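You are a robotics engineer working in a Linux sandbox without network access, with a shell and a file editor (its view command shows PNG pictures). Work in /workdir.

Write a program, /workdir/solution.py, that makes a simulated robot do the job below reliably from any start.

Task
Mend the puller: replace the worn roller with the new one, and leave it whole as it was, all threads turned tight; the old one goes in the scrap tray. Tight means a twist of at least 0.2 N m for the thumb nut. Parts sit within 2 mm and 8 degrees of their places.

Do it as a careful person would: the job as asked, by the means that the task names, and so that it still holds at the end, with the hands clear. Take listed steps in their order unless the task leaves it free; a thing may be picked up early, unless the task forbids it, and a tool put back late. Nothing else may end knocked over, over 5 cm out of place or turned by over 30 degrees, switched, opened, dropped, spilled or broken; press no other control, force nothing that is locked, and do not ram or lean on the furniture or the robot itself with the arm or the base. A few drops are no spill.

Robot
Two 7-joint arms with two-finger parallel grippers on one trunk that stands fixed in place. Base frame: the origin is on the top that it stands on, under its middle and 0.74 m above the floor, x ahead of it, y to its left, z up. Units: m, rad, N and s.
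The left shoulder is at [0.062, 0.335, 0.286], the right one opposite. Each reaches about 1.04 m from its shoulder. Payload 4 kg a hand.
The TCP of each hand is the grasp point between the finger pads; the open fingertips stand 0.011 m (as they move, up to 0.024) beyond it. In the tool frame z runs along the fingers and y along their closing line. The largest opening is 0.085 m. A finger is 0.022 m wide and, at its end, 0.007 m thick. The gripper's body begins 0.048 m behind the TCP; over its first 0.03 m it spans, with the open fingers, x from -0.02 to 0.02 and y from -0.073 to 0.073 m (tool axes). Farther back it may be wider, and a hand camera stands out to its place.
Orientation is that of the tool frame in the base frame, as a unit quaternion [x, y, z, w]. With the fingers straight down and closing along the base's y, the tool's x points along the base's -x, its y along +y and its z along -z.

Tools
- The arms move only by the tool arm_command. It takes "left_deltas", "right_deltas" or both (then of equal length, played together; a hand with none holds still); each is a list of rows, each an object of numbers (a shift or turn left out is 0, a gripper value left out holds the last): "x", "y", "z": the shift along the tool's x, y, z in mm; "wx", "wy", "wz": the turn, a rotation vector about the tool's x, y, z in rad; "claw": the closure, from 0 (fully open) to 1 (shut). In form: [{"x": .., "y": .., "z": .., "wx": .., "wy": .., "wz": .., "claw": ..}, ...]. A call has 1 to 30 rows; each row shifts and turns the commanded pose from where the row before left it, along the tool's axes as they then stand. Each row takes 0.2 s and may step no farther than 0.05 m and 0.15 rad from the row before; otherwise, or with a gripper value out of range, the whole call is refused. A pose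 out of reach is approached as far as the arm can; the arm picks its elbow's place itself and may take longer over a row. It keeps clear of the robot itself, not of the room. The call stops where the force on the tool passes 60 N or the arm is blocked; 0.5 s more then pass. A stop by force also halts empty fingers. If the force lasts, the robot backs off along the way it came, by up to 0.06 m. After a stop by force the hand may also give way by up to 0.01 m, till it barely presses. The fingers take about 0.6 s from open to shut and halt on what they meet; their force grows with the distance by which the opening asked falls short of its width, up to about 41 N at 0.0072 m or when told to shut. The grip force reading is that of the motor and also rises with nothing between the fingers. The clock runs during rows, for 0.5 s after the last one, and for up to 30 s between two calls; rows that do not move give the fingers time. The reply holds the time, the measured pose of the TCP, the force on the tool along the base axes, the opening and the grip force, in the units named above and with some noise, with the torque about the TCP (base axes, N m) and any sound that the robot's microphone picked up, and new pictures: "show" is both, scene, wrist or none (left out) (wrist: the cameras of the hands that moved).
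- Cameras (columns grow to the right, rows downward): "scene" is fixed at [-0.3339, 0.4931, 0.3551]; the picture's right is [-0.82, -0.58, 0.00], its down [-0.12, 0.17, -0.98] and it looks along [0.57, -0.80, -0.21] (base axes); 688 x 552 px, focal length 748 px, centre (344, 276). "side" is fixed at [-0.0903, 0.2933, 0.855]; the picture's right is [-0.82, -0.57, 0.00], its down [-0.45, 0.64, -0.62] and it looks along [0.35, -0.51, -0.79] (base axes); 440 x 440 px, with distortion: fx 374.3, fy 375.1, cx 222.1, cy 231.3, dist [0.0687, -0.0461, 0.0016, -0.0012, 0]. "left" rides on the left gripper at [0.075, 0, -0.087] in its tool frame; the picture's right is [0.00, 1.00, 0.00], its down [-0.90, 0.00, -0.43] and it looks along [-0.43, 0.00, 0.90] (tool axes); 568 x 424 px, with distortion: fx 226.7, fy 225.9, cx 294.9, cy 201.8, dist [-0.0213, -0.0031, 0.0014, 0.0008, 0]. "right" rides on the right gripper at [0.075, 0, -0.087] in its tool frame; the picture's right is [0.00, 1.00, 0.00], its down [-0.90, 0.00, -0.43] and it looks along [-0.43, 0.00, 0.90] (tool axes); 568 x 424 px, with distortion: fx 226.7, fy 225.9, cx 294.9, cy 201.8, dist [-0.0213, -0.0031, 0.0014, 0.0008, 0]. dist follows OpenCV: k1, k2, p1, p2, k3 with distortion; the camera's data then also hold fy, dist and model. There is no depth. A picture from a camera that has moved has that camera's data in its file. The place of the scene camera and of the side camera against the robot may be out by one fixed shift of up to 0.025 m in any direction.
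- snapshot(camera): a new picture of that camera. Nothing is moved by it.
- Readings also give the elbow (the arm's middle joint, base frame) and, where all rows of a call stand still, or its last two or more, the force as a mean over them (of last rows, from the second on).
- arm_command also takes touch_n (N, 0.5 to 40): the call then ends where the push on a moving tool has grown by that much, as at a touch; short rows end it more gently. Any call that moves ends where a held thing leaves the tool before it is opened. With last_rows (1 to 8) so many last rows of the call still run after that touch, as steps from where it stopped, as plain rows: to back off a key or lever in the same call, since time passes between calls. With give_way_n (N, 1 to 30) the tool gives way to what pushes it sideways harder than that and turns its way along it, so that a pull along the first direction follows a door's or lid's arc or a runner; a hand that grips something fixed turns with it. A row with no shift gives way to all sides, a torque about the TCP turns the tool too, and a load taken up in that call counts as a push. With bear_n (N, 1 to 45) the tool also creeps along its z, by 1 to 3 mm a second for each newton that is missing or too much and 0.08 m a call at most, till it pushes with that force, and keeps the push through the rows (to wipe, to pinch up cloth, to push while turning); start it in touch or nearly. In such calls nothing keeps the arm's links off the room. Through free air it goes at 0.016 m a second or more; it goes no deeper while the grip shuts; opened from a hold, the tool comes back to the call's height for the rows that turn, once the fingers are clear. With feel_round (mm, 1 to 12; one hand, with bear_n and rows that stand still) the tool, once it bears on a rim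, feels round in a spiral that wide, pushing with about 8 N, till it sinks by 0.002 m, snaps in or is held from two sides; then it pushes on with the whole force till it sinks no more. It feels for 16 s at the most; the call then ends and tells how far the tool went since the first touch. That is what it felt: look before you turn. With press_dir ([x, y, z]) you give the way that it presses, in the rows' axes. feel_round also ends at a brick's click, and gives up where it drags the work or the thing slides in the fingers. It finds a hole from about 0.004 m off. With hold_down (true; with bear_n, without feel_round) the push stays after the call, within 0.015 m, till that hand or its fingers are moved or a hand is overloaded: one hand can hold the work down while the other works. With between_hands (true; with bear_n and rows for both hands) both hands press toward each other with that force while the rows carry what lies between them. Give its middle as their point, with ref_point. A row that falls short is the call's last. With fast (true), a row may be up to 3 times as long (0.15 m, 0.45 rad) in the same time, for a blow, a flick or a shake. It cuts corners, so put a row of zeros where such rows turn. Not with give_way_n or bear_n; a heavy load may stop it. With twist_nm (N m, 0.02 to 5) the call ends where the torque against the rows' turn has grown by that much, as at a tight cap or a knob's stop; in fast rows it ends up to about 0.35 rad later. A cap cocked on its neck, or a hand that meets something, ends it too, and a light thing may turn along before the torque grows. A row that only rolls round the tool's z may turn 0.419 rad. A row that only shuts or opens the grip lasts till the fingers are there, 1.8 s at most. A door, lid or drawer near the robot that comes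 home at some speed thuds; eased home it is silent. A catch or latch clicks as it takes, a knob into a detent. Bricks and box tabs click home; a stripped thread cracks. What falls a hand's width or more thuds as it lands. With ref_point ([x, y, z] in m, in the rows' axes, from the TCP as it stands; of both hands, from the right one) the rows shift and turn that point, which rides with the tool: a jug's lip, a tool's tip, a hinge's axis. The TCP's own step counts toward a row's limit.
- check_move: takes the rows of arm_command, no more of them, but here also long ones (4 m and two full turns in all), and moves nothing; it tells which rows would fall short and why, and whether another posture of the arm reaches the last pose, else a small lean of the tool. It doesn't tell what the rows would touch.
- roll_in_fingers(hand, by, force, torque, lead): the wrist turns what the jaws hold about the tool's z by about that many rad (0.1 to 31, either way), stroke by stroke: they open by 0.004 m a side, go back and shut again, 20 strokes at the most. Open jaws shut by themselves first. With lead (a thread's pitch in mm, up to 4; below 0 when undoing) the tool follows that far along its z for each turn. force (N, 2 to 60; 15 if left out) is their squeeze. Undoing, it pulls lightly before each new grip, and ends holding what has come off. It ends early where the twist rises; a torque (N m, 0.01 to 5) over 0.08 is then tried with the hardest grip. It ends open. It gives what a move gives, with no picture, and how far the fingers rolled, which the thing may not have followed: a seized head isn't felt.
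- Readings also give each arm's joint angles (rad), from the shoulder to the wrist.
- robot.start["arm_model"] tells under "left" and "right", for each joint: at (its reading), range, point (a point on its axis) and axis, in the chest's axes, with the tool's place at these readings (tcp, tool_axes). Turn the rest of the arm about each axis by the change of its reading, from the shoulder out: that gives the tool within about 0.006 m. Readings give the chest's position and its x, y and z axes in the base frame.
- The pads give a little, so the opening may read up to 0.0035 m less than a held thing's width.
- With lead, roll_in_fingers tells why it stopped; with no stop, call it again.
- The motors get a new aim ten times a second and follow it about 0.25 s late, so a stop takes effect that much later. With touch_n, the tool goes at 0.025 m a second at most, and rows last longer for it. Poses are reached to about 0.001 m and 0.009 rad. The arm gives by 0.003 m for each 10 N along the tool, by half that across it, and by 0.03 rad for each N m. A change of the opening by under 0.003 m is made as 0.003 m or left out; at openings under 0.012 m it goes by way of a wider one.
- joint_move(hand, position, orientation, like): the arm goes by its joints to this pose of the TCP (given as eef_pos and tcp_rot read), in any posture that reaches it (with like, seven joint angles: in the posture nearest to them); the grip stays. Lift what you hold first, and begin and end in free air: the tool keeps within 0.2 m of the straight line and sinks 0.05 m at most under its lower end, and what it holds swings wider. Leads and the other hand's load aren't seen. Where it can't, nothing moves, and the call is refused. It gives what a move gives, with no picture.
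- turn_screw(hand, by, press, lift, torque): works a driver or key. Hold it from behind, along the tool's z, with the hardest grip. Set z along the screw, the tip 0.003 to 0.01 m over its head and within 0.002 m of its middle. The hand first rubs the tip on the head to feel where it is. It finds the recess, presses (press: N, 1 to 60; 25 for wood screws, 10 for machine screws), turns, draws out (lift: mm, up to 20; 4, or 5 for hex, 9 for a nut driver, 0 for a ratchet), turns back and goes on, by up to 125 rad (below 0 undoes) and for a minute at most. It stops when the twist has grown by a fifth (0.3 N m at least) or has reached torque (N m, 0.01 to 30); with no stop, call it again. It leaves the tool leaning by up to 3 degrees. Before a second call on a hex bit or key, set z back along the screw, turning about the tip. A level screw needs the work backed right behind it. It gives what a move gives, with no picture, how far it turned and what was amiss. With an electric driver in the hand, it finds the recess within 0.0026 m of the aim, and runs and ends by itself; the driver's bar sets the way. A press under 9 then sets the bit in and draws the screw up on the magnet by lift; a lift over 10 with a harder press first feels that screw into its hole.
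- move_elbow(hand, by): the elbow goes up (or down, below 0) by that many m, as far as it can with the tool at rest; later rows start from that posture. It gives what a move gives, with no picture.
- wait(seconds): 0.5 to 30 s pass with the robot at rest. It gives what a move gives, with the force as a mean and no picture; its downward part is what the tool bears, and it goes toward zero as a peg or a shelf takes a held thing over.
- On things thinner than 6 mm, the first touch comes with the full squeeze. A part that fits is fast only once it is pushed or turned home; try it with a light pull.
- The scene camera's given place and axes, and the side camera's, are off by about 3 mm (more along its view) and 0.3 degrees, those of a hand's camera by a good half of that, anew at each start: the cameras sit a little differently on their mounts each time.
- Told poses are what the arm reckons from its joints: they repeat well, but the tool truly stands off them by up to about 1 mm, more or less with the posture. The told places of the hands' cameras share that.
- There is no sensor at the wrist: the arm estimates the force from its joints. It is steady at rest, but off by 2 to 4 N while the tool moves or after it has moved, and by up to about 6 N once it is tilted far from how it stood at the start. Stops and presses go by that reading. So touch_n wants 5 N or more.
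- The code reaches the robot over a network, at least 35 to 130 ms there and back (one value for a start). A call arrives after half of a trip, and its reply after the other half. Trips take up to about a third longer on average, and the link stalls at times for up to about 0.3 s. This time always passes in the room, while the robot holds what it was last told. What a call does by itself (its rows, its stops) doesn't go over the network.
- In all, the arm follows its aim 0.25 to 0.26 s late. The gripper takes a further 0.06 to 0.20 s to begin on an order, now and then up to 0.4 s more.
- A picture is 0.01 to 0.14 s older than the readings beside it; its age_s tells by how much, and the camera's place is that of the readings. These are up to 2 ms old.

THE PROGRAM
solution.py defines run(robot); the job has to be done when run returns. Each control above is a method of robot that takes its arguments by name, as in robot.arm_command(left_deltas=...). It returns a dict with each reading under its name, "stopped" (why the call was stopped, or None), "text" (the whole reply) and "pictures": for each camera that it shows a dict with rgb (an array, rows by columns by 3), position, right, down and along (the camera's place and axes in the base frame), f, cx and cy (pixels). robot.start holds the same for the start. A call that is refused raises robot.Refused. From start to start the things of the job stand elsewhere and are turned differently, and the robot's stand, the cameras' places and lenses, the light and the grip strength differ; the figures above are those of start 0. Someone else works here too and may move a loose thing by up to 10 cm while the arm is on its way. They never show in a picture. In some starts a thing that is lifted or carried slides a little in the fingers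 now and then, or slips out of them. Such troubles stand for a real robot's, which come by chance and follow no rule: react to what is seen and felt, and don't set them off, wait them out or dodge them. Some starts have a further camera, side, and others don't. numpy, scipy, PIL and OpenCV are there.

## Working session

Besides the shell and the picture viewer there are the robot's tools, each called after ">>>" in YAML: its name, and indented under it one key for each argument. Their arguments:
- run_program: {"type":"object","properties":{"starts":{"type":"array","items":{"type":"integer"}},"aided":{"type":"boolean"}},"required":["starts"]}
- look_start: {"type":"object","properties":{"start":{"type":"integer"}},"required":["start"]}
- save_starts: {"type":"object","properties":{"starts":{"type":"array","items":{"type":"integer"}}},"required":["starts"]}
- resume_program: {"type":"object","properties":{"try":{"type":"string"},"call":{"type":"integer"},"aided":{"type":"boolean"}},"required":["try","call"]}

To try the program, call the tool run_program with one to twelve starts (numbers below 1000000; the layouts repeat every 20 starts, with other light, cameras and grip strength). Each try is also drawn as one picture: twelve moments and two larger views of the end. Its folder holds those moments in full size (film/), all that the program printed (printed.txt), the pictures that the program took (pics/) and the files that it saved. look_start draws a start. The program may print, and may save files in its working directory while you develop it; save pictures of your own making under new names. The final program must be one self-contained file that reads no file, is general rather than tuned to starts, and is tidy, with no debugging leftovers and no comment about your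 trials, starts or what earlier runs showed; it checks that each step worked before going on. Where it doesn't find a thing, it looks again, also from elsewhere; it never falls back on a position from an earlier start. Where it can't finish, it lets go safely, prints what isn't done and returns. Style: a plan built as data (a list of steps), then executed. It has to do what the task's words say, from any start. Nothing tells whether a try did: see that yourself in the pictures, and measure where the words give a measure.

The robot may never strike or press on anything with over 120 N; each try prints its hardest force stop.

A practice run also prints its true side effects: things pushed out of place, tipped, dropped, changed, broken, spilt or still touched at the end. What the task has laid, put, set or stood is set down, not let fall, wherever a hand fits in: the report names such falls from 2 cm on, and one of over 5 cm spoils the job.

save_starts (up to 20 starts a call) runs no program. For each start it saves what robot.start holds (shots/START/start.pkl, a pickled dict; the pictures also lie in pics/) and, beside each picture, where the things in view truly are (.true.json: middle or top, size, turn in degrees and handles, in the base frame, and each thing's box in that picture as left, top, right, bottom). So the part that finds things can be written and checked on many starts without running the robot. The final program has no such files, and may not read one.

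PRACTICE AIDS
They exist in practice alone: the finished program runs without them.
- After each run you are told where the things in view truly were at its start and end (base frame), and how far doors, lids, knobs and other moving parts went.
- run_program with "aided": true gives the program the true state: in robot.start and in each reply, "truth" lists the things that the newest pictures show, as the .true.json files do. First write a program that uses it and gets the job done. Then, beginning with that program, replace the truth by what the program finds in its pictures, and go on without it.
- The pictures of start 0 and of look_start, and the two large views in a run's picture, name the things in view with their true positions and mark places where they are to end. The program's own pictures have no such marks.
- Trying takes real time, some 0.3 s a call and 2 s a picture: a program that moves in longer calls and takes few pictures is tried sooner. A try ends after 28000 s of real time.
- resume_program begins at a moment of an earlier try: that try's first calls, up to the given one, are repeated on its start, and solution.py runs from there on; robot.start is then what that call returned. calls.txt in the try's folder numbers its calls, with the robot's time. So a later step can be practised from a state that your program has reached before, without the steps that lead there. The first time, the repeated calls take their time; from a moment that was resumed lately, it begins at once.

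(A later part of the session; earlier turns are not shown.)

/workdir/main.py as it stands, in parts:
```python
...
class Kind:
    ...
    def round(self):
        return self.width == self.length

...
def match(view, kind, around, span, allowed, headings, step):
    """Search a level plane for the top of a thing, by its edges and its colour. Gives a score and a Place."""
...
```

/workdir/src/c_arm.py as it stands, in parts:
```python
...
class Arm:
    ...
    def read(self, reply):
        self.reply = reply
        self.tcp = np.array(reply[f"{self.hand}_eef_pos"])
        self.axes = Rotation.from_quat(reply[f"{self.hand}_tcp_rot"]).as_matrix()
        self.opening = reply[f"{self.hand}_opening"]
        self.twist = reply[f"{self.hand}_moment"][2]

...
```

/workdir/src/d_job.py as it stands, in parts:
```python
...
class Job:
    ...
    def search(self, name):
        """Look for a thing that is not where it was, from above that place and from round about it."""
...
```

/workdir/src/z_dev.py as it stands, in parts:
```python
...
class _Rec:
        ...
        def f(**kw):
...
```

```bash
cd /workdir && cat > t_seat.py <<'E'
import re,glob,pickle,numpy as np,sys
from scipy.spatial.transform import Rotation as R
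for d in sorted(glob.glob('runs/014_start*')+['runs/012_start5']):
    L=open(d+'/notes.txt').read().split('\n'); log=pickle.load(open(d+'/log.pkl','rb'))['log']; name=None
    cal=[l for l in L if ' fit ' in l][0]
    print(d,cal[cal.index('fit'):])
    for i,l in enumerate(L):
        m=re.search(r'STEP put_on (.*)',l)
        if m: name=m.group(1)
        if 'STEP' in l and not m: name=None
        m=re.match(r'\[(\d+) .*push \[ *(\S+) +(\S+) +(\S+) *\] off \[ *(\S+) +(\S+) +(\S+) *\]',l)
        if m and name in('bearing plate','gear cover') and 60<float(m.group(4))<95:
            n=int(m.group(1)); rep=log[n-1][2]; f=[x for x in L[max(0,i-3):i] if ' fit ' in x][-1]
            q=R.from_quat(log[n-2][2]['right_tcp_rot']).as_matrix()
            print('  ',name[:5],'above %5.1f'%float(m.group(7)),'tcp',np.round(np.array(rep['right_eef_pos'])*1000,1),'yaw %.2f'%np.degrees(np.arctan2(-q[0,1],q[1,1])),'tilt',np.degrees(q[:2,2]).round(2),f[f.index('fit'):],rep['right_force'],rep['right_moment'])
E
python3 t_seat.py; python3 - <<'E'
import pickle
log=pickle.load(open('/workdir/runs/014_start57/log.pkl','rb'))['log']
print(log[237][1]); print(log[237][2]['text'])
E
```

```text
runs/012_start5 fit 0.89 [289.5  24.7  -1.3   0.6  -0.1  -3.3   1.8  -1.6   6.1]
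   beari above   0.8 tcp [289.7  24.3  68.9] yaw -90.40 tilt [-0.   -0.16] fit 0.95 [ 0.1  0.2 -0.7  2.  -0.7] [-0.4, 1.1, 2.0] [-0.1, 0.0, 0.05]
   gear  above   1.0 tcp [289.7  24.5  90.3] yaw -90.16 tilt [0.08 0.24] fit 0.96 [-0.1  0.2 -0.3  2.4 -4.7] [1.5, 1.8, -0.6] [-0.49, 0.19, 0.09]
runs/014_start40 fit 0.89 [139.9  25.   -1.    0.    0.4   1.    0.9   2.5  -1.3]
   beari above  30.6 tcp [140.3  26.1  97.8] yaw -90.32 tilt [-0.16  0.  ] fit 0.96 [ 0.2  0.1 -0.6 -2.2  4.2] [-0.4, -0.1, 1.3] [0.07, -0.03, 0.06]
   beari above   1.0 tcp [139.8  25.   68.4] yaw -89.84 tilt [-0.32 -0.  ] fit 0.96 [-0.1  0.1 -0.5  0.1  2.9] [-1.9, 1.2, 1.6] [-0.34, -0.26, 0.12]
   gear  above   0.9 tcp [139.9  24.8  90.7] yaw -89.84 tilt [-0.08  0.24] fit 0.91 [ 0.   0.  -0.5 -1.2 -0.7] [-0.6, 0.9, 1.7] [-0.08, -0.01, 0.27]
runs/014_start41 fit 0.82 [239.9  25.6  -1.1  -3.   -0.4   1.6  -0.7   3.3   3.9]
   beari above  25.5 tcp [240.2  25.5  93.3] yaw -90.16 tilt [-0.08 -0.08] fit 0.84 [ 0.   0.1 -0.9  5.2  4.6] [0.0, -1.2, 1.6] [0.08, -0.06, 0.16]
   beari above  25.0 tcp [240.4  25.8  92.1] yaw -90.00 tilt [0.16 0.  ] fit 0.86 [ 0.1  0.1 -0.7  5.   0. ] [1.0, -0.3, 1.5] [-0.01, 0.14, 0.0]
   beari above  15.0 tcp [239.9  25.9  82.2] yaw -90.08 tilt [-0.16  0.  ] fit 0.85 [-0.   0.1 -0.8  2.4 -2.1] [0.4, -0.2, -4.7] [0.32, 0.06, 0.16]
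   beari above   0.9 tcp [240.4  25.5  68.6] yaw -90.00 tilt [0. 0.] fit 0.90 [-0.4  0.1 -1.   4.6  3.7] [1.1, 0.3, 1.0] [-0.17, 0.14, -0.02]
   gear  above   9.5 tcp [240.1  25.9  98.8] yaw -89.92 tilt [-0.08  0.08] fit 0.86 [ 0.3  0.  -0.5  1.3  1.7] [0.1, -0.4, 0.1] [0.07, 0.07, 0.02]
   gear  above   9.8 tcp [240.4  26.5  99. ] yaw -90.00 tilt [-0.08  0.08] fit 0.90 [ 0.  -0.  -0.2  3.8  2.2] [0.6, -1.9, 1.9] [0.61, 0.08, 0.06]
   gear  above   8.1 tcp [240.2  25.6  97.2] yaw -90.08 tilt [-0.08 -0.08] fit 0.82 [-0.1 -0.1 -0.5  3.4  4.8] [0.7, -0.2, -1.2] [-0.1, 0.0, 0.0]
   gear  above   9.2 tcp [240.1  26.   98.7] yaw -90.16 tilt [0. 0.] fit 0.85 [ 0.2  0.  -0.6  3.3 -1.7] [-0.2, -1.7, 0.2] [0.31, -0.11, 0.0]
   gear  above   9.4 tcp [240.1  25.9  98.8] yaw -90.16 tilt [-0.08 -0.08] fit 0.84 [ 0.1 -0.1 -0.4  1.4  3.7] [-0.8, -1.0, 1.5] [-0.19, -0.27, 0.15]
   gear  above   8.5 tcp [240.2  26.   97.9] yaw -90.32 tilt [-0.08 -0.08] fit 0.85 [ 0.1  0.  -0.5  3.8  3.7] [0.0, -1.2, -0.7] [0.27, 0.05, -0.09]
   gear  above   4.8 tcp [240.2  26.3  94. ] yaw -89.84 tilt [-0.08  0.08] fit 0.89 [ 0.1  0.  -0.5  6.2  2.1] [0.2, -0.7, -1.1] [0.07, -0.02, -0.14]
   gear  above   1.0 tcp [239.3  25.5  90.2] yaw -90.16 tilt [ 0.16 -0.  ] fit 0.83 [-0.3 -0.1 -0.5  2.   2.8] [0.8, -0.9, 1.7] [0.13, -0.05, 0.04]
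runs/014_start46 fit 0.81 [240.1  75.5  -4.9   0.5   0.8  -0.1   2.3   1.2   2.4]
   beari above   1.0 tcp [240.3  75.3  68.3] yaw -90.16 tilt [-0.08  0.08] fit 0.85 [ 0.2 -0.1 -0.7  5.3 -1.1] [1.2, -0.4, 0.4] [-0.02, 0.14, -0.06]
   gear  above   8.5 tcp [240.5  75.4  97.9] yaw -90.16 tilt [ 0.16 -0.  ] fit 0.94 [ 0.6 -0.1 -1.1  7.2  1.1] [-0.4, -1.9, 3.3] [0.32, 0.03, 0.0]
   gear  above   1.0 tcp [240.1  75.9  90.3] yaw -90.40 tilt [ 0.4  -0.08] fit 0.93 [-0.2 -0.2 -0.4  7.5  4.6] [1.3, -0.9, 3.1] [0.13, 0.33, -0.04]
runs/014_start48 fit 0.85 [290.   24.7  -4.1  -0.9  -0.8   0.5   2.    1.1   3.2]
   beari above  31.4 tcp [290.2  25.3  98.7] yaw -90.65 tilt [0. 0.] fit 0.84 [ 0.4  0.  -0.6 -3.2  3.6] [-1.4, -0.7, 1.0] [0.21, -0.13, 0.24]
   beari above   0.9 tcp [290.4  25.6  68.4] yaw -90.49 tilt [0. 0.] fit 0.84 [ 0.   0.  -0.8 -6.9  3.6] [-0.7, -0.4, 3.7] [0.04, 0.05, 0.21]
   gear  above   0.9 tcp [290.   24.9  90.1] yaw -90.00 tilt [0.   0.16] fit 0.86 [ 0.1 -0.  -0.7 -4.5  3.3] [-0.5, 0.6, 2.4] [0.0, 0.18, 0.22]
runs/014_start50 fit 0.85 [289.8  74.    0.1  -0.1  -2.2  -1.9  -0.3  -1.2   0.9]
   beari above   1.2 tcp [289.9  74.5  67.9] yaw -90.16 tilt [-0.   -0.16] fit 0.90 [ 0.2  0.1 -0.8  0.6  6.9] [-1.8, 0.3, 2.8] [-0.06, -0.26, 0.13]
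   gear  above   4.5 tcp [290.3  74.2  94. ] yaw -89.84 tilt [-0.08 -0.08] fit 0.87 [-0.2  0.1 -0.8 -1.3 -5.5] [-1.3, -1.9, 8.3] [-0.12, -0.09, 0.23]
   gear  above   0.7 tcp [290.3  73.8  90.4] yaw -90.16 tilt [-0.08  0.08] fit 0.89 [ 0.3  0.1 -0.8 -5.8 -2. ] [0.0, 1.4, 0.6] [-0.16, 0.0, 0.15]
runs/014_start51 fit 0.91 [140.3  75.8   3.1   0.7   0.3   1.8  -2.9   0.    1.7]
   beari above  30.3 tcp [140.7  76.2  97.4] yaw -89.84 tilt [-0.24  0.24] fit 0.97 [ 0.5  0.3 -0.3  6.   0.2] [-0.7, -0.5, -1.1] [-0.01, -0.15, -0.03]
   beari above  31.4 tcp [140.3  76.2  98.8] yaw -89.92 tilt [-0.    0.16] fit 0.93 [ 0.2  0.2 -0.2  2.8  2.4] [1.4, -3.3, -0.3] [0.3, 0.21, 0.01]
   beari above   0.7 tcp [140.4  76.1  68.1] yaw -90.00 tilt [0. 0.] fit 0.92 [-0.4  0.3 -0.3  2.8 -0.7] [0.0, -1.9, 0.9] [0.08, -0.18, 0.15]
   gear  above   4.7 tcp [140.4  75.8  93.9] yaw -89.60 tilt [0.08 0.08] fit 0.96 [ 0.1  0.3 -0.4  2.7 -1.8] [0.7, 0.1, -0.7] [0.08, 0.01, 0.07]
   gear  above   8.4 tcp [140.5  77.   97.3] yaw -89.60 tilt [-0.    0.16] fit 0.96 [ 0.2  0.2 -0.4 -0.9  1.6] [0.8, -0.4, -2.2] [0.07, 0.09, 0.08]
   gear  above   8.4 tcp [140.2  75.7  97.1] yaw -89.84 tilt [0.16 0.  ] fit 0.93 [ 0.4  0.2 -0.2  5.3  1. ] [-0.3, -1.4, -0.9] [0.06, 0.01, 0.04]
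   gear  above   0.6 tcp [140.1  75.4  89.7] yaw -89.84 tilt [-0.    0.16] fit 0.93 [-0.4  0.2 -0.2  2.1  1.6] [-1.1, -0.2, -0.5] [0.12, -0.02, 0.15]
runs/014_start53 fit 0.85 [239.9  74.9  -1.4   1.8  -1.2  -1.2  -0.    0.6   0.9]
   beari above  30.3 tcp [240.6  75.6  97.5] yaw -89.92 tilt [-0.16 -0.  ] fit 0.87 [-0.  -0.1 -0.7 -0.5  3.8] [-0.1, -0.1, -0.5] [-0.11, -0.29, -0.12]
   beari above  31.3 tcp [240.5  75.2  98.8] yaw -90.16 tilt [ 0.08 -0.08] fit 0.91 [ 0.3 -0.1 -0.5 -2.3  2.5] [-0.8, -0.1, 2.8] [-0.22, -0.18, -0.08]
   beari above   1.1 tcp [240.   75.5  68.2] yaw -90.08 tilt [ 0.4  -0.08] fit 0.91 [ 0.3 -0.1 -0.7  1.4  3.6] [0.8, -0.7, 1.9] [-0.06, 0.12, 0.0]
   gear  above   0.8 tcp [240.3  74.9  90.3] yaw -89.92 tilt [0.08 0.24] fit 0.91 [-0.2 -0.1 -0.2  4.2  0.1] [-0.4, 0.0, 2.7] [-0.24, -0.13, 0.12]
runs/014_start55 fit 0.90 [140.4  75.5   1.2   1.9   0.2  -3.2   0.3   0.    0.1]
   beari above  25.1 tcp [140.6  75.7  92.1] yaw -89.92 tilt [-0.    0.16] fit 0.96 [-0.1  0.1  0.   3.1 -1.1] [0.4, 0.0, 2.4] [0.02, 0.1, 0.13]
   beari above   1.4 tcp [140.4  75.4  68.4] yaw -89.84 tilt [ 0.08 -0.24] fit 0.95 [ 0.1  0.1  0.   0.7 -0.2] [1.2, -0.3, 5.3] [-0.26, 0.12, 0.15]
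   gear  above   5.0 tcp [140.7  76.2  94. ] yaw -89.84 tilt [0. 0.] fit 0.96 [-0.2  0.1  0.4  2.4  0.7] [0.2, 0.1, 0.9] [-0.02, 0.03, 0.16]
   gear  above   1.2 tcp [139.8  75.3  90.8] yaw -89.84 tilt [0.32 0.  ] fit 0.94 [-0.1  0.1  0.2  1.7  2. ] [-1.3, 0.7, 1.4] [-0.04, -0.25, 0.22]
runs/014_start56 fit 0.85 [140.1  74.9   3.6  -0.9  -2.   -0.3  -4.7   0.9   0.8]
runs/014_start57 fit 0.84 [190.4  25.1  -3.9   1.7  -0.6  -0.7  -0.8   5.7   1.7]
   beari above  31.8 tcp [190.5  25.1  98.9] yaw -90.16 tilt [-0.   -0.16] fit 0.89 [ 0.3  0.1 -0.4 -2.6  1.4] [0.6, -1.3, 1.9] [0.13, 0.15, 0.14]
   beari above  31.6 tcp [190.3  25.1  99.2] yaw -90.16 tilt [0.16 0.16] fit 0.86 [ 0.7  0.1 -0.5 -3.3  0.9] [-0.1, -2.2, 1.1] [0.36, -0.01, 0.01]
   beari above  31.3 tcp [190.4  25.2  98.9] yaw -90.08 tilt [-0.08  0.08] fit 0.89 [ 0.   0.1 -0.6 -0.5  3. ] [0.4, -1.2, 1.3] [-0.04, 0.07, 0.12]
   beari above  31.7 tcp [190.7  25.4  99.1] yaw -90.16 tilt [0.08 0.08] fit 0.89 [ 0.7  0.1 -0.4  0.8  1.6] [-0.1, -2.7, 2.4] [0.18, 0.06, 0.03]
   beari above  31.8 tcp [190.6  25.3  98.9] yaw -90.16 tilt [0.08 0.24] fit 0.89 [ 0.4  0.1 -0.3  4.   0.7] [0.8, -2.6, 3.1] [0.47, 0.18, 0.1]
   beari above  31.4 tcp [190.6  25.2  98.2] yaw -90.32 tilt [-0.08  0.08] fit 0.90 [ 0.4  0.1 -0.4  2.1  1.4] [0.5, -2.1, 2.8] [0.29, 0.08, 0.12]
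   beari above  31.5 tcp [190.1  24.7  98.6] yaw -90.16 tilt [0. 0.] fit 0.91 [ 0.7  0.2 -0.4  1.6  1.4] [-0.2, -1.3, 2.8] [-0.12, -0.01, 0.02]
   beari above  31.4 tcp [190.3  24.7  98.6] yaw -90.16 tilt [0. 0.] fit 0.89 [ 0.8  0.2 -0.5  1.9  1.7] [-0.3, -1.3, 4.2] [0.08, 0.03, 0.0]
runs/014_start58 fit 0.86 [240.1  75.1   1.6  -0.5   0.    2.5   2.1  -0.2   0.1]
   beari above   0.8 tcp [240.   75.6  67.9] yaw -89.92 tilt [0.16 0.  ] fit 0.92 [ 0.   0.2 -0.6  3.   2.5] [0.3, 1.1, 3.9] [-0.48, 0.01, 0.36]
   gear  above   0.7 tcp [240.5  75.2  89.8] yaw -89.92 tilt [-0.08 -0.08] fit 0.93 [-0.2  0.1 -0.2  4.9  0.5] [-0.6, -0.1, 2.7] [-0.08, -0.02, 0.35]
runs/014_start59 fit 0.88 [240.5  75.   -4.9  -0.8   0.6   1.9   1.3   1.1   1.5]
   beari above  30.5 tcp [241.1  74.6  97.8] yaw -90.32 tilt [0.   0.16] fit 0.94 [ 0.3  0.1 -0.5  1.4  0.1] [0.3, 0.3, 0.2] [-0.12, 0.24, 0.17]
   beari above   0.7 tcp [240.5  74.7  67.8] yaw -90.16 tilt [0. 0.] fit 0.92 [ 0.2  0.1 -0.6  1.4  2.1] [0.6, 0.8, 3.8] [-0.08, 0.15, 0.0]
   gear  above   0.9 tcp [240.8  75.4  90.7] yaw -90.16 tilt [0. 0.] fit 0.92 [ 0.1  0.  -0.4  0.1 -0.2] [1.2, -1.3, 3.1] [0.16, 0.34, -0.02]
{'right_deltas': [{'x': 0.0, 'y': 0.0, 'z': 4.0, 'wx': -0.0, 'wy': 0.0, 'wz': -0.0}, {'x': 0.0, 'y': 0.0, 'z': 3.9, 'wx': -0.0, 'wy': 0.0, 'wz': -0.0}, {'x': 0.0, 'y': 0.0, 'z': 4.0, 'wx': -0.0, 'wy': 0.0, 'wz': -0.0}, {'x': 0.0, 'y': 0.0, 'z': 3.9, 'wx': -0.0, 'wy': 0.0, 'wz': -0.0}, {'x': 0.0, 'y': 0.0, 'z': 4.0, 'wx': -0.0, 'wy': 0.0, 'wz': -0.0}, {'x': 0.0, 'y': 0.0, 'z': 3.9, 'wx': -0.0, 'wy': 0.0, 'wz': -0.0}, {'x': 0.0, 'y': 0.0, 'z': 4.0, 'wx': -0.0, 'wy': 0.0, 'wz': -0.0}, {'x': 0.0, 'y': 0.0, 'z': 3.9, 'wx': -0.0, 'wy': 0.0, 'wz': -0.0}, {'x': 0.0, 'y': 0.0, 'z': 4.0, 'wx': -0.0, 'wy': 0.0, 'wz': -0.0}, {'x': 0.0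, 'y': 0.0, 'z': 3.9, 'wx': -0.0, 'wy': 0.0, 'wz': -0.0}], 'touch_n': 10}
t: 451.4
left_eef_pos: [0.3998, 0.4499, 0.4202]
left_tcp_rot: [-0.435, 0.901, 0.0, 0.003]
left_force: [0.1, -0.7, -1.4]
left_moment: [0.24, -0.03, -0.21]
left_opening: 0.0852
left_grasp_force: 0.1
left_joint angles: [-0.414, 0.11, -0.082, 1.381, 0.01, 1.646, 2.576]
left_elbow: [0.1, 0.3529, 0.704]
right_eef_pos: [0.1905, 0.0251, 0.0989]
right_tcp_rot: [0.708, 0.706, 0.0, 0.0]
right_force: [0.6, -1.3, 1.9]
right_moment: [0.13, 0.15, 0.14]
right_opening: 0.044
right_grasp_force: 48.9
right_joint angles: [0.562, 0.703, -0.974, 2.009, 0.784, 0.86, -0.414]
right_elbow: [0.291, -0.1938, 0.6099]
right joints allow a turn about the tool's z of: [4.189, -4.014]
chest position: [-0.0, -0.0001, 0.2858]
chest axes: [[1.0, 0.0, 0.0], [0.0, 1.0, 0.0], [0.0, 0.0, 1.0]]
stopped in row 4 (right hand): the force on the tool changed by as much as was asked; the commanded pose now lies on the row's line, as far along as the tool got
```

```bash
cd /workdir && show(){ grep -v -E "  match|best \[" runs/014_start$1/notes.txt | grep -B$3 -A$4 -m$5 -E "$2" | cut -c1-200; }; echo == 56; show 56 TROUBLE 9 14 1; echo == 59; show 59 "TROUBLE the arm" 8 8 1; echo == 55; show 55 "STOP.*left the" 6 24 1
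```

```text
== 56
[52 t158]   roll 3.14 [0.1 0.1 0.2] F [-0.5, -0.2, -1.5] Mz 0.12 [(0.09, 101.0)]
[53 t159]    TEXT head pan, tilt: [0.115, 1.051]
[53 t159]   push [140.3  14.9 112.5] off [-0.  -0.3 -0.2] F [0.5, -0.2, -2.2]
[54 t160]    TEXT head pan, tilt: [0.115, 1.051]
[54 t160]   push [140.3  14.9 109. ] off [0.1 0.4 0.5] F [-0.2, -0.2, -1.7]
[54 t160]   free True [ 3.1 -2.8] [-1.5, -2.2, -1.7]
[54 t160]   hold right thumb nut [-0.2 -0.  11.8] op 0.0256 grip 49.6
[54 t160] STEP take_off right thumb nut
[55 t161]    TEXT head pan, tilt: [0.115, 1.051]
[55 t161] TROUBLE the right thumb nut is not between the fingers
[56 t162]    TEXT head pan, tilt: [0.115, 1.051]
[57 t163]    TEXT head pan, tilt: [0.115, 1.051]
[57 t163] STEP take_off right thumb nut
[58 t164]    TEXT head pan, tilt: [0.115, 1.051]
[58 t164] TROUBLE there is no room for the hand
[59 t165]    TEXT head pan, tilt: [0.115, 1.051]
[59 t165] STEP take_off right thumb nut
[60 t166]    TEXT head pan, tilt: [0.115, 1.051]
[60 t166] TROUBLE there is no room for the hand
[61 t167]    TEXT head pan, tilt: [0.115, 1.051]
[61 t167] STEP take_off right thumb nut
[62 t168]    TEXT head pan, tilt: [0.115, 1.051]
[62 t168] TROUBLE there is no room for the hand
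[63 t169]    TEXT head pan, tilt: [0.115, 1.051]
== 59
[387 t646]   free False [0. 0.] [0.0, -8.2, 0.0]
[389 t656]   roll -3.14 [ 0.1 -0.6 -0.2] F [2.5, -0.5, 0.9] Mz 0.12 [(0.089, 62.0)]
[391 t663]   roll -3.14 [-0.3 -0.2  0.6] F [0.5, -1.7, 2.4] Mz 0.08 [(0.088, -118.0)]
[393 t669]   roll -3.14 [-0.  -0.5 -0.1] F [3.7, -2.9, 0.1] Mz 0.04 [(0.087, 62.0)]
[395 t677]   roll -3.14 [-0.2 -0.3  0.1] F [3.0, -1.4, 1.6] Mz 0.03 [(0.087, -118.0)]
[397 t686]    STOP stopped in row 10 (right hand): the torque grew by the amount asked; the commanded pose is now the measured one [240.3 135.  105.9]
[397 t686]   roll -3.14 [0. 0. 0.] F [0.2, -0.5, 0.2] Mz 0.2 [(0.086, 62.0)]
[398 t689]    TEXT right hand out of reach, approached as far as the arm can: row 6 (row 6: the arm would meet the robot's body; short by 0.0 m and 0.14 rad)
[399 t690] TROUBLE the arm fell short
[401 t691]    TEXT right hand out of reach, approached as far as the arm can: row 1 (row 1: the arm would meet the robot's body; short by 0.011 m and 0.0 rad)
[401 t691] STEP screw_tight left thumb nut
[403 t693]    TEXT right hand out of reach, approached as far as the arm can: row 1 (row 1: the arm would meet the robot's body; short by 0.0 m and 0.14 rad)
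[403 t693] TROUBLE the arm fell short
[405 t695]    TEXT right hand out of reach, approached as far as the arm can: row 1 (row 1: the arm would meet the robot's body; short by 0.011 m and 0.0 rad)
[405 t695] STEP screw_tight left thumb nut
[407 t697]    TEXT right hand out of reach, approached as far as the arm can: row 1 (row 1: the arm would meet the robot's body; short by 0.0 m and 0.14 rad)
[407 t697] TROUBLE the arm fell short
== 55
[519 t864]   push [44.  92.2 25.5] off [0.2 0.5 0.7] F [-0.9, 0.0, 4.0]
[522 t867]    fit 0.91 [44.6 89.5 -0. ]
[522 t867]   locate right thumb nut True [44.6 89.5 15. ] truth [44. 89.  8.] yaw 55.0 tilt 0
[527 t871]    fit 0.87 [44.5 89.4 -0. ]
[527 t871]   locate right thumb nut True [44.5 89.4 15. ] truth [44. 89.  8.] yaw 55.0 tilt 0
[530 t874]   hold right thumb nut [ 0.3 -0.  11.4] op 0.0256 grip 42.8
[532 t876]    STOP stopped in row 3 (right hand): the held thing left the tool; the commanded pose is now the measured one [ 44.9  89.6 123.4]
[532 t876] TROUBLE stopped in row 3 (right hand): the held thing left the tool; the commanded pose is now the measured one
[534 t879] STEP put_on right thumb nut
[538 t882]   locate right thumb nut False [44.9 89.6 15. ] truth [-1. 96.  8.] yaw -55.0 tilt 0
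[545 t888]    fit 0.85 [-1.  97.3  0. ]
[545 t888]   locate right thumb nut True [-1.  97.3 15. ] truth [-1. 96.  8.] yaw -55.0 tilt 0
[548 t892]   hold right thumb nut [ 0.1  0.  12.2] op 0.0256 grip 42.9
[554 t898]    fit 0.75 [-0.3  0.1  0.   0.  -0. ]
[555 t900]   push [140.5  15.4 118.7] off [-0.2  0.1 -0.1] F [-0.5, 0.4, 0.0]
[556 t901]   push [140.5  15.4 110.7] off [-0.4  0.2 -0.6] F [-0.9, 1.4, -0.4]
[557 t902]   push [140.5  15.4 108.9] off [-0.4  0.2  1.2] F [-0.7, 0.0, 3.9]
[560 t905]    fit 0.96 [140.5  15.8   0. ]
[560 t905]   locate right thumb nut True [140.5  15.8  97.7] truth [140.  15.  90.] yaw -54.0 tilt 0
[560 t905] STEP screw_tight right thumb nut
[565 t914]   roll -3.14 [ 0.1 -0.3 -0.6] F [-1.2, 0.2, 0.8] Mz 0.02 [(0.089, 134.0)]
[566 t915]   push [140.5  15.5 112.2] off [ 0.  -0.4 -4. ] F [-0.3, 2.8, -8.5]
[567 t917]   push [140.5  15.5 108.7] off [ 0.  -0.4 -0.6] F [-1.3, 0.8, 0.9]
[567 t917]   free False [ 0.1 -0.1] [0.8, -8.5, 0.9]
[569 t923]   roll -3.14 [ 0.  -0.5  1.2] F [0.0, -2.0, 1.6] Mz 0.07 [(0.089, -46.0)]
[571 t932]   roll -3.14 [-0.3 -0.1  0.6] F [-0.6, -0.9, 3.9] Mz 0.07 [(0.088, 134.0)]
[573 t939]   roll -3.14 [-0.3 -0.1  0.6] F [1.1, 0.0, 2.6] Mz 0.08 [(0.087, -46.0)]
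[575 t946]   roll -3.14 [-0.1 -0.1  0.1] F [-0.1, -0.1, 1.8] Mz 0.04 [(0.087, 134.0)]
[577 t954]   roll -3.14 [-0.4  0.2  0.2] F [0.8, 1.0, 1.2] Mz 0.08 [(0.086, -46.0)]
[579 t960]   roll -3.14 [ 0.  -0.3  0.4] F [0.9, 0.5, 0.8] Mz 0.08 [(0.086, 134.0)]
[581 t967]   roll -3.14 [-0.6 -0.1  0.3] F [2.2, -0.5, 0.9] Mz 0.05 [(0.085, -46.0)]
```

```bash
cd /workdir && show(){ grep -v -E "best \[" runs/014_start$1/notes.txt | grep -B$3 -A$4 -m$5 -E "$2" | cut -c1-170; }; echo == 46; show 46 "STOP.*left the" 3 9 3; echo == 58; show 58 "STOP.*left the" 3 62 1; grep -h tighten runs/014*/notes.txt | cut -c1-140
```

```text
== 46
[170 t372]   locate large gear True [34.5 89.2 10. ] truth [35. 89.  5.] yaw -90.0 tilt 0
[170 t372] STEP take_off bearing plate
[175 t381]   hold bearing plate [-0.3 -0.  15.4] op 0.0442 grip 44.1
[178 t385]    STOP stopped in row 4 (right hand): the held thing left the tool; the commanded pose is now the measured one [ 97.  143.2 124.6]
[178 t385]    TEXT heard: thud
[178 t385] TROUBLE stopped in row 4 (right hand): the held thing left the tool; the commanded pose is now the measured one
[180 t387] STEP take_off bearing plate
[184 t390]    match 0.78 (array([ 94. , 146.2,   8. ]), 0.3)
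[184 t390]    fit 0.62 [ 93.3 146.6   1.2]
[184 t390]    fit 0.55 [  93.1  146.8 3144.9]
[184 t390]   locate bearing plate True [ 93.3 146.6   8. ] truth [ 93. 146.   4.] yaw -89.0 tilt 0
[187 t392]    match 0.82 (array([ 93.3, 146.6,   8. ]), 0.1)
[187 t392]    fit 0.66 [ 93.4 146.6   0.5]
--
[365 t596]    fit 0.82 [ 152.   143.6 3137.6]
[365 t596]   locate gear cover True [152.  143.6   8. ] truth [152. 143.   4.] yaw -90.0 tilt 0
[368 t600]   hold gear cover [-0.3  0.  15.4] op 0.0442 grip 44.1
[370 t603]    STOP stopped in row 3 (right hand): the held thing left the tool; the commanded pose is now the measured one [151.8 143.  129.1]
[370 t603]    TEXT heard: thud
[370 t603] TROUBLE stopped in row 3 (right hand): the held thing left the tool; the commanded pose is now the measured one
[372 t605] STEP put_on gear cover
[376 t608]    match 0.75 (array([149.8, 141. ,   8. ]), -3.3)
[376 t608]    fit 1.00 [149.9 140.7 -50. ]
[376 t608]    fit 0.86 [ 149.9  140.8 3091.7]
[376 t608]   locate gear cover True [149.9 140.7   8. ] truth [150. 140.   4.] yaw -93.0 tilt 0
[379 t612]   hold gear cover [-0.1 -0.  15.3] op 0.0442 grip 43.6
[384 t617]    fit 0.91 [-0.2 -0.1 -0.5  9.4  3.8]
--
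[396 t630]    fit 0.71 [232.9 206.3  -0. ]
[396 t630]   locate left thumb nut True [232.9 206.3  15. ] truth [232. 206.   8.] yaw 100.0 tilt 0
[399 t633]   hold left thumb nut [-0.3  0.  12. ] op 0.0256 grip 43.8
[401 t634]    STOP stopped in row 1 (right hand): the held thing left the tool; the commanded pose is now the measured one [233.  206.1  53.3]
[401 t634] TROUBLE stopped in row 1 (right hand): the held thing left the tool; the commanded pose is now the measured one
[403 t638] STEP put_on left thumb nut
[407 t641]    match 0.93 (array([235. , 210.1,  15. ]), 0.0)
[407 t641]    fit 0.67 [235.2 209.6  -0. ]
[407 t641]   locate left thumb nut True [235.2 209.6  15. ] truth [234. 209.   8.] yaw 100.0 tilt 0
[410 t643]    match 0.93 (array([235.2, 209.6,  15. ]), 0.0)
[410 t643]    fit 0.79 [234.8 208.7   0. ]
[410 t643]   locate left thumb nut True [234.8 208.7  15. ] truth [234. 209.   8.] yaw 100.0 tilt 0
[413 t646]   hold left thumb nut [ 0.7  0.  12.1] op 0.0256 grip 43.5
== 58
[467 t791]    fit 0.82 [332.1 -37.3   0. ]
[467 t791]   locate right thumb nut True [332.1 -37.3  15. ] truth [332. -38.   8.] yaw 55.0 tilt 0
[470 t795]   hold right thumb nut [-0.6 -0.  11.2] op 0.0255 grip 42.6
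[472 t797]    STOP stopped in row 3 (right hand): the held thing left the tool; the commanded pose is now the measured one [332.8 -37.3 123.4]
[472 t797]    TEXT heard: thud
[472 t797] TROUBLE stopped in row 3 (right hand): the held thing left the tool; the commanded pose is now the measured one
[474 t799] STEP put_on right thumb nut
[478 t802]    match 0.00 None
[478 t802]   locate right thumb nut False [332.8 -37.3  15. ] truth [240. 135.  82.] yaw 39.0 tilt 0
[481 t805]    match 0.00 (array([ 444.4, -211.3,   15. ]), 0.0)
[485 t808]    match 0.28 (array([205.6, 134.7,  15. ]), 0.0)
[488 t811]    match 0.53 (array([ 203.2, -254.9,   15. ]), 0.0)
[492 t816]    match 0.43 (array([ 200.2, -258.9,   15. ]), 0.0)
[492 t816]    fit 0.56 [ 198.9 -259.3   -0. ]
[492 t816]   locate right thumb nut True [ 198.9 -259.3   15. ] truth [ 202. -255.   13.] yaw -29.0 tilt 90
[495 t818]    match 0.42 (array([ 199.9, -258.3,   15. ]), 0.0)
[495 t818]    fit 0.57 [ 199.4 -258.9   -0. ]
[495 t818]   locate right thumb nut True [ 199.4 -258.9   15. ] truth [ 202. -255.   13.] yaw -29.0 tilt 90
[498 t821]   hold right thumb nut [-2.  -0.  13.8] op 0.0267 grip 42.0
[504 t830]   push [386.  149.6  26.3] off [ 0.5 -0.5  1.5] F [0.6, 0.0, 1.2]
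[507 t834]    match 0.40 (array([387., 145.,  15.]), 0.0)
[507 t834]    fit 0.33 [387.4 144.3   0. ]
[507 t834]   locate right thumb nut True [387.4 144.3  15. ] truth [387. 147.  13.] yaw 1.0 tilt 90
[512 t838]    match 0.30 (array([387.4, 144.3,  15. ]), 0.0)
[512 t838]   locate right thumb nut False [387.4 144.3  15. ] truth [387. 147.  13.] yaw 1.0 tilt 90
[516 t844]    match 0.41 (array([387.4, 144.3,  15. ]), 0.0)
[520 t848]    match 0.45 (array([387.4, 145.9,  15. ]), 0.0)
[523 t852]    match 0.31 (array([387.4, 143.9,  15. ]), 0.0)
[526 t856]    match 0.25 (array([387. , 144.3,  15. ]), 0.0)
[529 t859]    match 0.34 (array([387.8, 144.3,  15. ]), 0.0)
[536 t868]    match 0.48 (array([208.6,  96.7,  15. ]), 0.0)
[536 t868] TROUBLE the right thumb nut is nowhere to be seen
[537 t869] STEP put_on right thumb nut
[542 t876]    match 0.33 (array([386.4, 144.3,  15. ]), 0.0)
[542 t876]   locate right thumb nut False [387.4 144.3  15. ] truth [387. 147.  13.] yaw 1.0 tilt 90
[546 t881]    match 0.38 (array([195.4, 109.5,  15. ]), 0.0)
[550 t885]    match 0.52 (array([386.2, 145.9,  15. ]), 0.0)
[553 t889]   hold right thumb nut [-0.4 -0.  11.6] op 0.0288 grip 42.5
[557 t894]    fit 0.52 [ 0.5 -0.2  0.  -0.   0. ]
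[558 t895]   push [240.2  15.5 118.1] off [-0.4 -0.1 -0.3] F [-0.3, 1.9, -0.1]
[559 t897]   push [240.2  15.5 110.1] off [-0.1  0.4  4.9] F [-0.1, -1.1, 13.1]
[560 t898]   push [240.2  15.5 123.1] off [-0.5  0.4 -0.4] F [-0.8, 0.6, -1.8]
[561 t899]    fit 0.47 [ 0.5 -0.2  0.  -0.  -0. ]
[562 t900]   push [240.2  16.5 118.1] off [0.2 0.2 0.1] F [-0.3, 1.1, -0.3]
[563 t902]   push [240.2  16.5 110.1] off [-0.5  0.4  4.8] F [-1.2, -2.2, 12.7]
[564 t903]   push [240.2  16.5 123.1] off [-0.2  0.3 -0.4] F [0.0, 0.5, -1.7]
[566 t905]    fit 0.48 [ 0.5 -0.3  0.  -0.   0. ]
[567 t906]   push [240.2  14.5 118.1] off [-0.4  0.5 -0.5] F [0.0, 0.6, -0.5]
[568 t907]   push [240.2  14.5 110.1] off [ 0.2 -0.4  4.7] F [-2.0, -1.3, 13.6]
[569 t909]   push [240.2  14.5 123.1] off [-0.4 -0.3 -0. ] F [-0.7, 0.5, -2.2]
[571 t910]    fit 0.55 [ 0.4 -0.1 -0.  -0.   0. ]
[572 t912]   push [241.2  15.5 118.1] off [-0.1  0.4 -0.2] F [-1.1, 0.9, -0.6]
[573 t913]   push [241.2  15.5 110.1] off [-0.3  0.5  5. ] F [-1.0, -1.5, 12.0]
[574 t915]   push [241.2  15.5 123.1] off [-0.1 -0.3 -0. ] F [0.4, 1.2, -2.6]
[576 t916]    fit 0.49 [ 0.4 -0.3  0.  -0.   0. ]
[577 t917]   push [239.2  15.5 118.1] off [-0.3 -0.3  0.2] F [0.4, 2.0, -0.7]
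[578 t919]   push [239.2  15.5 110.1] off [0.3 0.3 5. ] F [-1.1, -1.4, 12.3]
[579 t920]   push [239.2  15.5 123.1] off [ 0.   0.3 -0.2] F [-0.3, 1.1, -1.8]
[584 t927]   push [332.  -36.6  25.6] off [-0.2 -0.4  0.8] F [0.4, 1.4, 0.1]
[587 t930]    match 0.32 (array([333., -36.,  15.]), 0.0)
[587 t930]   locate right thumb nut False [332. -37.  15.] truth [333. -36.  13.] yaw -33.0 tilt 90
[587 t930] TROUBLE the right thumb nut does not go on
[589 t933] STEP put_on right thumb nut
[593 t936]    match 0.31 (array([331., -40.,  15.]), 0.0)
[593 t936]   locate right thumb nut False [332. -37.  15.] truth [333. -36.  13.] yaw -33.0 tilt 90
[596 t938]    match 0.38 (array([330.8, -39.4,  15. ]), 0.0)
[464 t780]   tighten True [0.15, 0.26, 0.14, 0.11, 0.16, 0.48, 0.71, 0.73, 0.41, 0.46, 0.33, 0.33, 0.15]
[509 t839]   tighten False [0.1, 0.14, 0.13, 0.05, 0.08, 0.09, 0.02, 0.03, 0.09, 0.15, 0.19, 0.13, 0.12]
[529 t868]   tighten False [0.08, 0.11, 0.12, 0.1, 0.14, 0.05, 0.16, 0.13, 0.14, 0.1, 0.15, 0.17, 0.25]
[561 t942]   tighten False [0.09, 0.12, 0.09, 0.1, 0.1, 0.04, 0.15, 0.11, 0.11, 0.11, 0.14, 0.13, 0.21]
[579 t967]   tighten True [0.19, 0.19, 0.12, 0.13, 0.55, 0.5, 0.66, 0.62, 0.42, 0.35, 0.24, 0.17, 0.15]
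[716 t1076]   tighten False [-0.25, -0.17, -0.08, 0.02, -0.15, -0.11, -0.23, -0.04, -0.16, -0.24, -0.08, -0.12, -0.17]
[734 t1098]   tighten True [-0.21, -0.3, -0.17, -0.16, -0.01, -0.1, 0.05, 0.21, 0.23, -0.06, -0.17, -0.01, 0.2]
[801 t1238]   tighten True [-0.19, -0.19, -0.16, 0.02, -0.16, -0.03, 0.26, 0.36, 0.14, 0.3, 0.12, -0.21, -0.08]
[469 t771]   tighten True [-0.17, -0.12, -0.17, -0.08, 0.27, 0.19, 0.44, 0.45, 0.45, 0.26, 0.22, 0.06, 0.06]
[536 t907]   tighten True [-0.03, -0.08, -0.08, -0.06, -0.05, 0.31, 0.37, 0.12, 0.23, 0.24, 0.15, -0.05, 0.01]
[423 t696]   tighten True [0.13, 0.13, 0.12, 0.24, 0.2, 0.59, 0.67, 0.64, 0.67, 0.35, 0.19, 0.28, 0.24]
[472 t766]   tighten False [0.07, 0.1, 0.07, 0.22, 0.35, 0.17, 0.11, 0.07, 0.21, 0.06, 0.18, 0.2, 0.11]
[490 t790]   tighten False [0.07, 0.12, 0.02, 0.16, 0.24, 0.16, 0.14, 0.21, 0.11, 0.14, 0.13, 0.22, 0.15]
[522 t858]   tighten True [0.12, 0.2, 0.01, 0.07, 0.5, 0.55, 0.72, 0.5, 0.42, 0.44, 0.35, 0.24, 0.04]
[430 t744]   tighten False [0.0, 0.01, -0.05, -0.07, -0.01, 0.06, 0.02, 0.11, 0.11, 0.16, 0.13, 0.08, -0.05]
[452 t780]   tighten True [0.0, 0.01, -0.05, 0.0, -0.01, 0.29, 0.48, 0.59, 0.47, 0.46, 0.25, 0.17, 0.08]
[519 t915]   tighten True [0.01, 0.02, 0.02, 0.06, 0.41, 0.51, 0.59, 0.43, 0.53, 0.44, 0.35, 0.32, 0.07]
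[542 t825]   tighten False [0.15, 0.2, -0.02, -0.12, -0.02, 0.08, 0.13, 0.11, 0.06, 0.05, 0.22, -0.07, 0.02]
[560 t846]   tighten False [0.13, 0.08, 0.0, 0.09, 0.01, 0.07, 0.11, 0.15, 0.01, -0.17, 0.11, 0.16, 0.06]
[584 t888]   tighten True [0.09, 0.08, 0.07, 0.16, 0.32, 0.49, 0.49, 0.64, 0.68, 0.36, 0.35, 0.16, 0.12]
[641 t985]   tighten False [-0.02, 0.08, 0.2, 0.03, -0.04, 0.02, 0.1, 0.06, 0.18, 0.08, 0.03, 0.04, 0.17]
[667 t1034]   tighten True [-0.02, 0.17, -0.02, 0.16, 0.24, 0.65, 0.75, 0.64, 0.58, 0.46, 0.33, 0.46, 0.26]
[441 t704]   tighten False [0.01, -0.02, 0.04, -0.04, 0.03, 0.03, 0.0, 0.0, 0.05, 0.11, 0.14, 0.11, 0.09]
[469 t761]   tighten False [-0.07, -0.01, 0.03, 0.03, 0.04, 0.09, -0.02, -0.05, -0.09, -0.08, -0.1, -0.03, -0.07]
[489 t788]   tighten True [0.03, 0.05, 0.03, -0.03, 0.21, 0.26, 0.51, 0.62, 0.48, 0.42, 0.11, 0.21, 0.21]
[554 t918]   tighten True [-0.08, -0.1, -0.07, -0.06, 0.01, -0.07, 0.1, 0.17, 0.07, 0.02, 0.18, 0.3, 0.36]
[470 t787]   tighten False [0.18, 0.07, 0.11, 0.16, 0.06, 0.07, 0.08, 0.23, 0.14, 0.16, 0.09, 0.17, 0.09]
[494 t836]   tighten True [0.14, 0.07, 0.06, 0.06, 0.43, 0.54, 0.64, 0.65, 0.44, 0.42, 0.42, 0.19, 0.15]
[606 t1018]   tighten True [0.12, 0.08, 0.1, 0.15, 0.35, 0.4, 0.54, 0.74, 0.49, 0.54, 0.35, 0.3, 0.0]
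[395 t680]   tighten False [0.22, 0.22, 0.23, 0.14, 0.27, 0.42, 0.32, 0.28, 0.2, 0.17, 0.29, 0.41, 0.3]
[417 t718]   tighten False [0.27, 0.2, 0.37, 0.23, 0.24, 0.23, 0.27, 0.16, 0.24, 0.16, 0.1, 0.26, 0.26]
[435 t740]   tighten False [0.32, 0.43, 0.16, 0.35, 0.33, 0.26, 0.17, 0.11, 0.14, 0.39, 0.31, 0.06, 0.33]
[459 t782]   tighten True [0.08, 0.04, 0.38, 0.22, 0.44, 0.34, 0.77, 0.42, 0.55, 0.39, 0.23, 0.27, 0.18]
```

```bash
cd /workdir && cat > t_el.py <<'E'
import pickle,glob,numpy as np,cv2,sys
ims=[]
for d in sorted(glob.glob(sys.argv[1])):
    log=pickle.load(open(d+'/log.pkl','rb'))['log']
    im=np.full((220,640,3),255,np.uint8); pts=[]
    for n,k,r in log:
        if 'right_elbow' not in r: continue
        q=r['right_joint angles']; x=int(r['t']/2)
        for v,c in ((q[2],(0,0,255)),(q[4],(0,160,0)),((r['right_elbow'][2]-0.6)*10,(255,0,0))): cv2.circle(im,(x,int(110-v*45)),1,c)
        if r['stopped'] and 'torque' in r['stopped']: cv2.line(im,(x,200),(x,220),(0,0,0))
    cv2.line(im,(0,110),(640,110),(180,180,180)); cv2.putText(im,d[5:],(4,14),0,0.5,(0,0,0)); ims.append(im)
while len(ims)%2: ims.append(ims[0]*0)
cv2.imwrite('v/el.png',np.vstack([np.hstack(ims[i:i+2]) for i in range(0,len(ims),2)]))
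E
python3 t_el.py 'runs/014_start*'
cat > pic.py <<'E'
import pickle,cv2,numpy as np,sys
def load(d): return pickle.load(open(f'/workdir/runs/{d}/log.pkl','rb'))
def rgb(rep): return cv2.imdecode(rep['pictures']['right']['rgb'],1)
if __name__=='__main__':
    ims=[]
    for a in sys.argv[2:]:
        d,ns=a.split(':'); log=load(d)['log']
        for n in ns.split(','):
            n=int(n)
            while not log[n-1][2].get('pictures'): n+=1
            im=rgb(log[n-1][2])[:,:,::-1].copy(); cv2.putText(im,f'{d} {n}',(4,14),0,0.5,(255,0,255)); ims.append(im)
    c=int(sys.argv[1])
    while len(ims)%c: ims.append(ims[0]*0)
    cv2.imwrite('/workdir/v/pic.png',np.vstack([np.hstack(ims[i:i+c]) for i in range(0,len(ims),c)]))
E
python3 pic.py 2 014_start58:481,492,507,557; python3 - <<'E'
import pickle
L=pickle.load(open('/workdir/runs/014_start59/log.pkl','rb'))
for i in (384,388,389,390,391,392,393,394,395,396,397): r=L['log'][i][2]; print(i,r['right_joint angles'],r['right_elbow'])
print(L['log'][397][2]['text']); print([k for k in L['start']], list(L['start']['pictures']))
E
```

```text
384 [1.824, 0.909, 1.136, 1.639, -0.883, 1.185, -1.272] [-0.0149, -0.0028, 0.5402]
388 [1.81, 0.89, 1.098, 1.639, -0.853, 1.161, -1.292] [-0.0098, -0.0071, 0.5461]
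389 [0.59, 1.014, -1.192, 1.59, 0.986, 1.239, 0.386] [0.3589, -0.141, 0.5129]
390 [1.799, 0.874, 1.066, 1.637, -0.831, 1.141, -1.309] [-0.0049, -0.01, 0.5519]
391 [0.586, 1.033, -1.218, 1.581, 1.009, 1.267, 0.374] [0.3642, -0.1401, 0.5059]
392 [1.787, 0.864, 1.042, 1.641, -0.815, 1.126, -1.323] [-0.001, -0.0121, 0.555]
393 [0.579, 1.051, -1.246, 1.583, 1.03, 1.285, 0.358] [0.3679, -0.1402, 0.4999]
394 [1.773, 0.848, 1.007, 1.642, -0.792, 1.105, -1.34] [0.004, -0.0159, 0.5599]
395 [0.572, 1.07, -1.272, 1.58, 1.051, 1.306, 0.349] [0.373, -0.1399, 0.4929]
396 [1.765, 0.841, 0.988, 1.639, -0.778, 1.096, -1.346] [0.007, -0.0169, 0.562]
397 [1.831, 0.925, 1.157, 1.644, -0.911, 1.196, -3.056] [-0.0189, 0.001, 0.534]
t: 688.8
left_eef_pos: [0.3995, 0.4496, 0.4202]
left_tcp_rot: [-0.434, 0.901, 0.0, 0.001]
left_force: [0.1, 0.8, -0.9]
left_moment: [-0.1, 0.05, 0.17]
left_opening: 0.0853
left_grasp_force: 0.0
left_joint angles: [-0.401, 0.113, -0.07, 1.377, 0.009, 1.651, 2.576]
left_elbow: [0.101, 0.3529, 0.7038]
right_eef_pos: [0.2402, 0.1347, 0.1054]
right_tcp_rot: [-0.266, 0.964, 0.003, 0.0]
right_force: [1.7, 0.1, 0.4]
right_moment: [-0.04, 0.37, 0.15]
right_opening: 0.0356
right_grasp_force: 0.0
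right_joint angles: [1.831, 0.925, 1.157, 1.644, -0.911, 1.196, -3.056]
right_elbow: [-0.0189, 0.001, 0.534]
right hand out of reach, approached as far as the arm can: row 6 (row 6: the arm would meet the robot's body; short by 0.0 m and 0.14 rad)
right joints allow a turn about the tool's z of: [0.0, -6.283]
chest position: [-0.0001, -0.0, 0.2858]
chest axes: [[1.0, 0.0, 0.0], [0.0, 1.0, 0.0], [0.0, 0.0, 1.0]]
['stopped', 'text', 't', 'left_eef_pos', 'left_tcp_rot', 'left_force', 'left_moment', 'left_opening', 'left_grasp_force', 'left_joint angles', 'left_elbow', 'right_eef_pos', 'right_tcp_rot', 'right_force', 'right_moment', 'right_opening', 'right_grasp_force', 'right_joint angles', 'right_elbow', 'chest position', 'chest axes', 'truth', 'pictures', 'arm_model'] ['scene', 'right', 'left', 'side']
```

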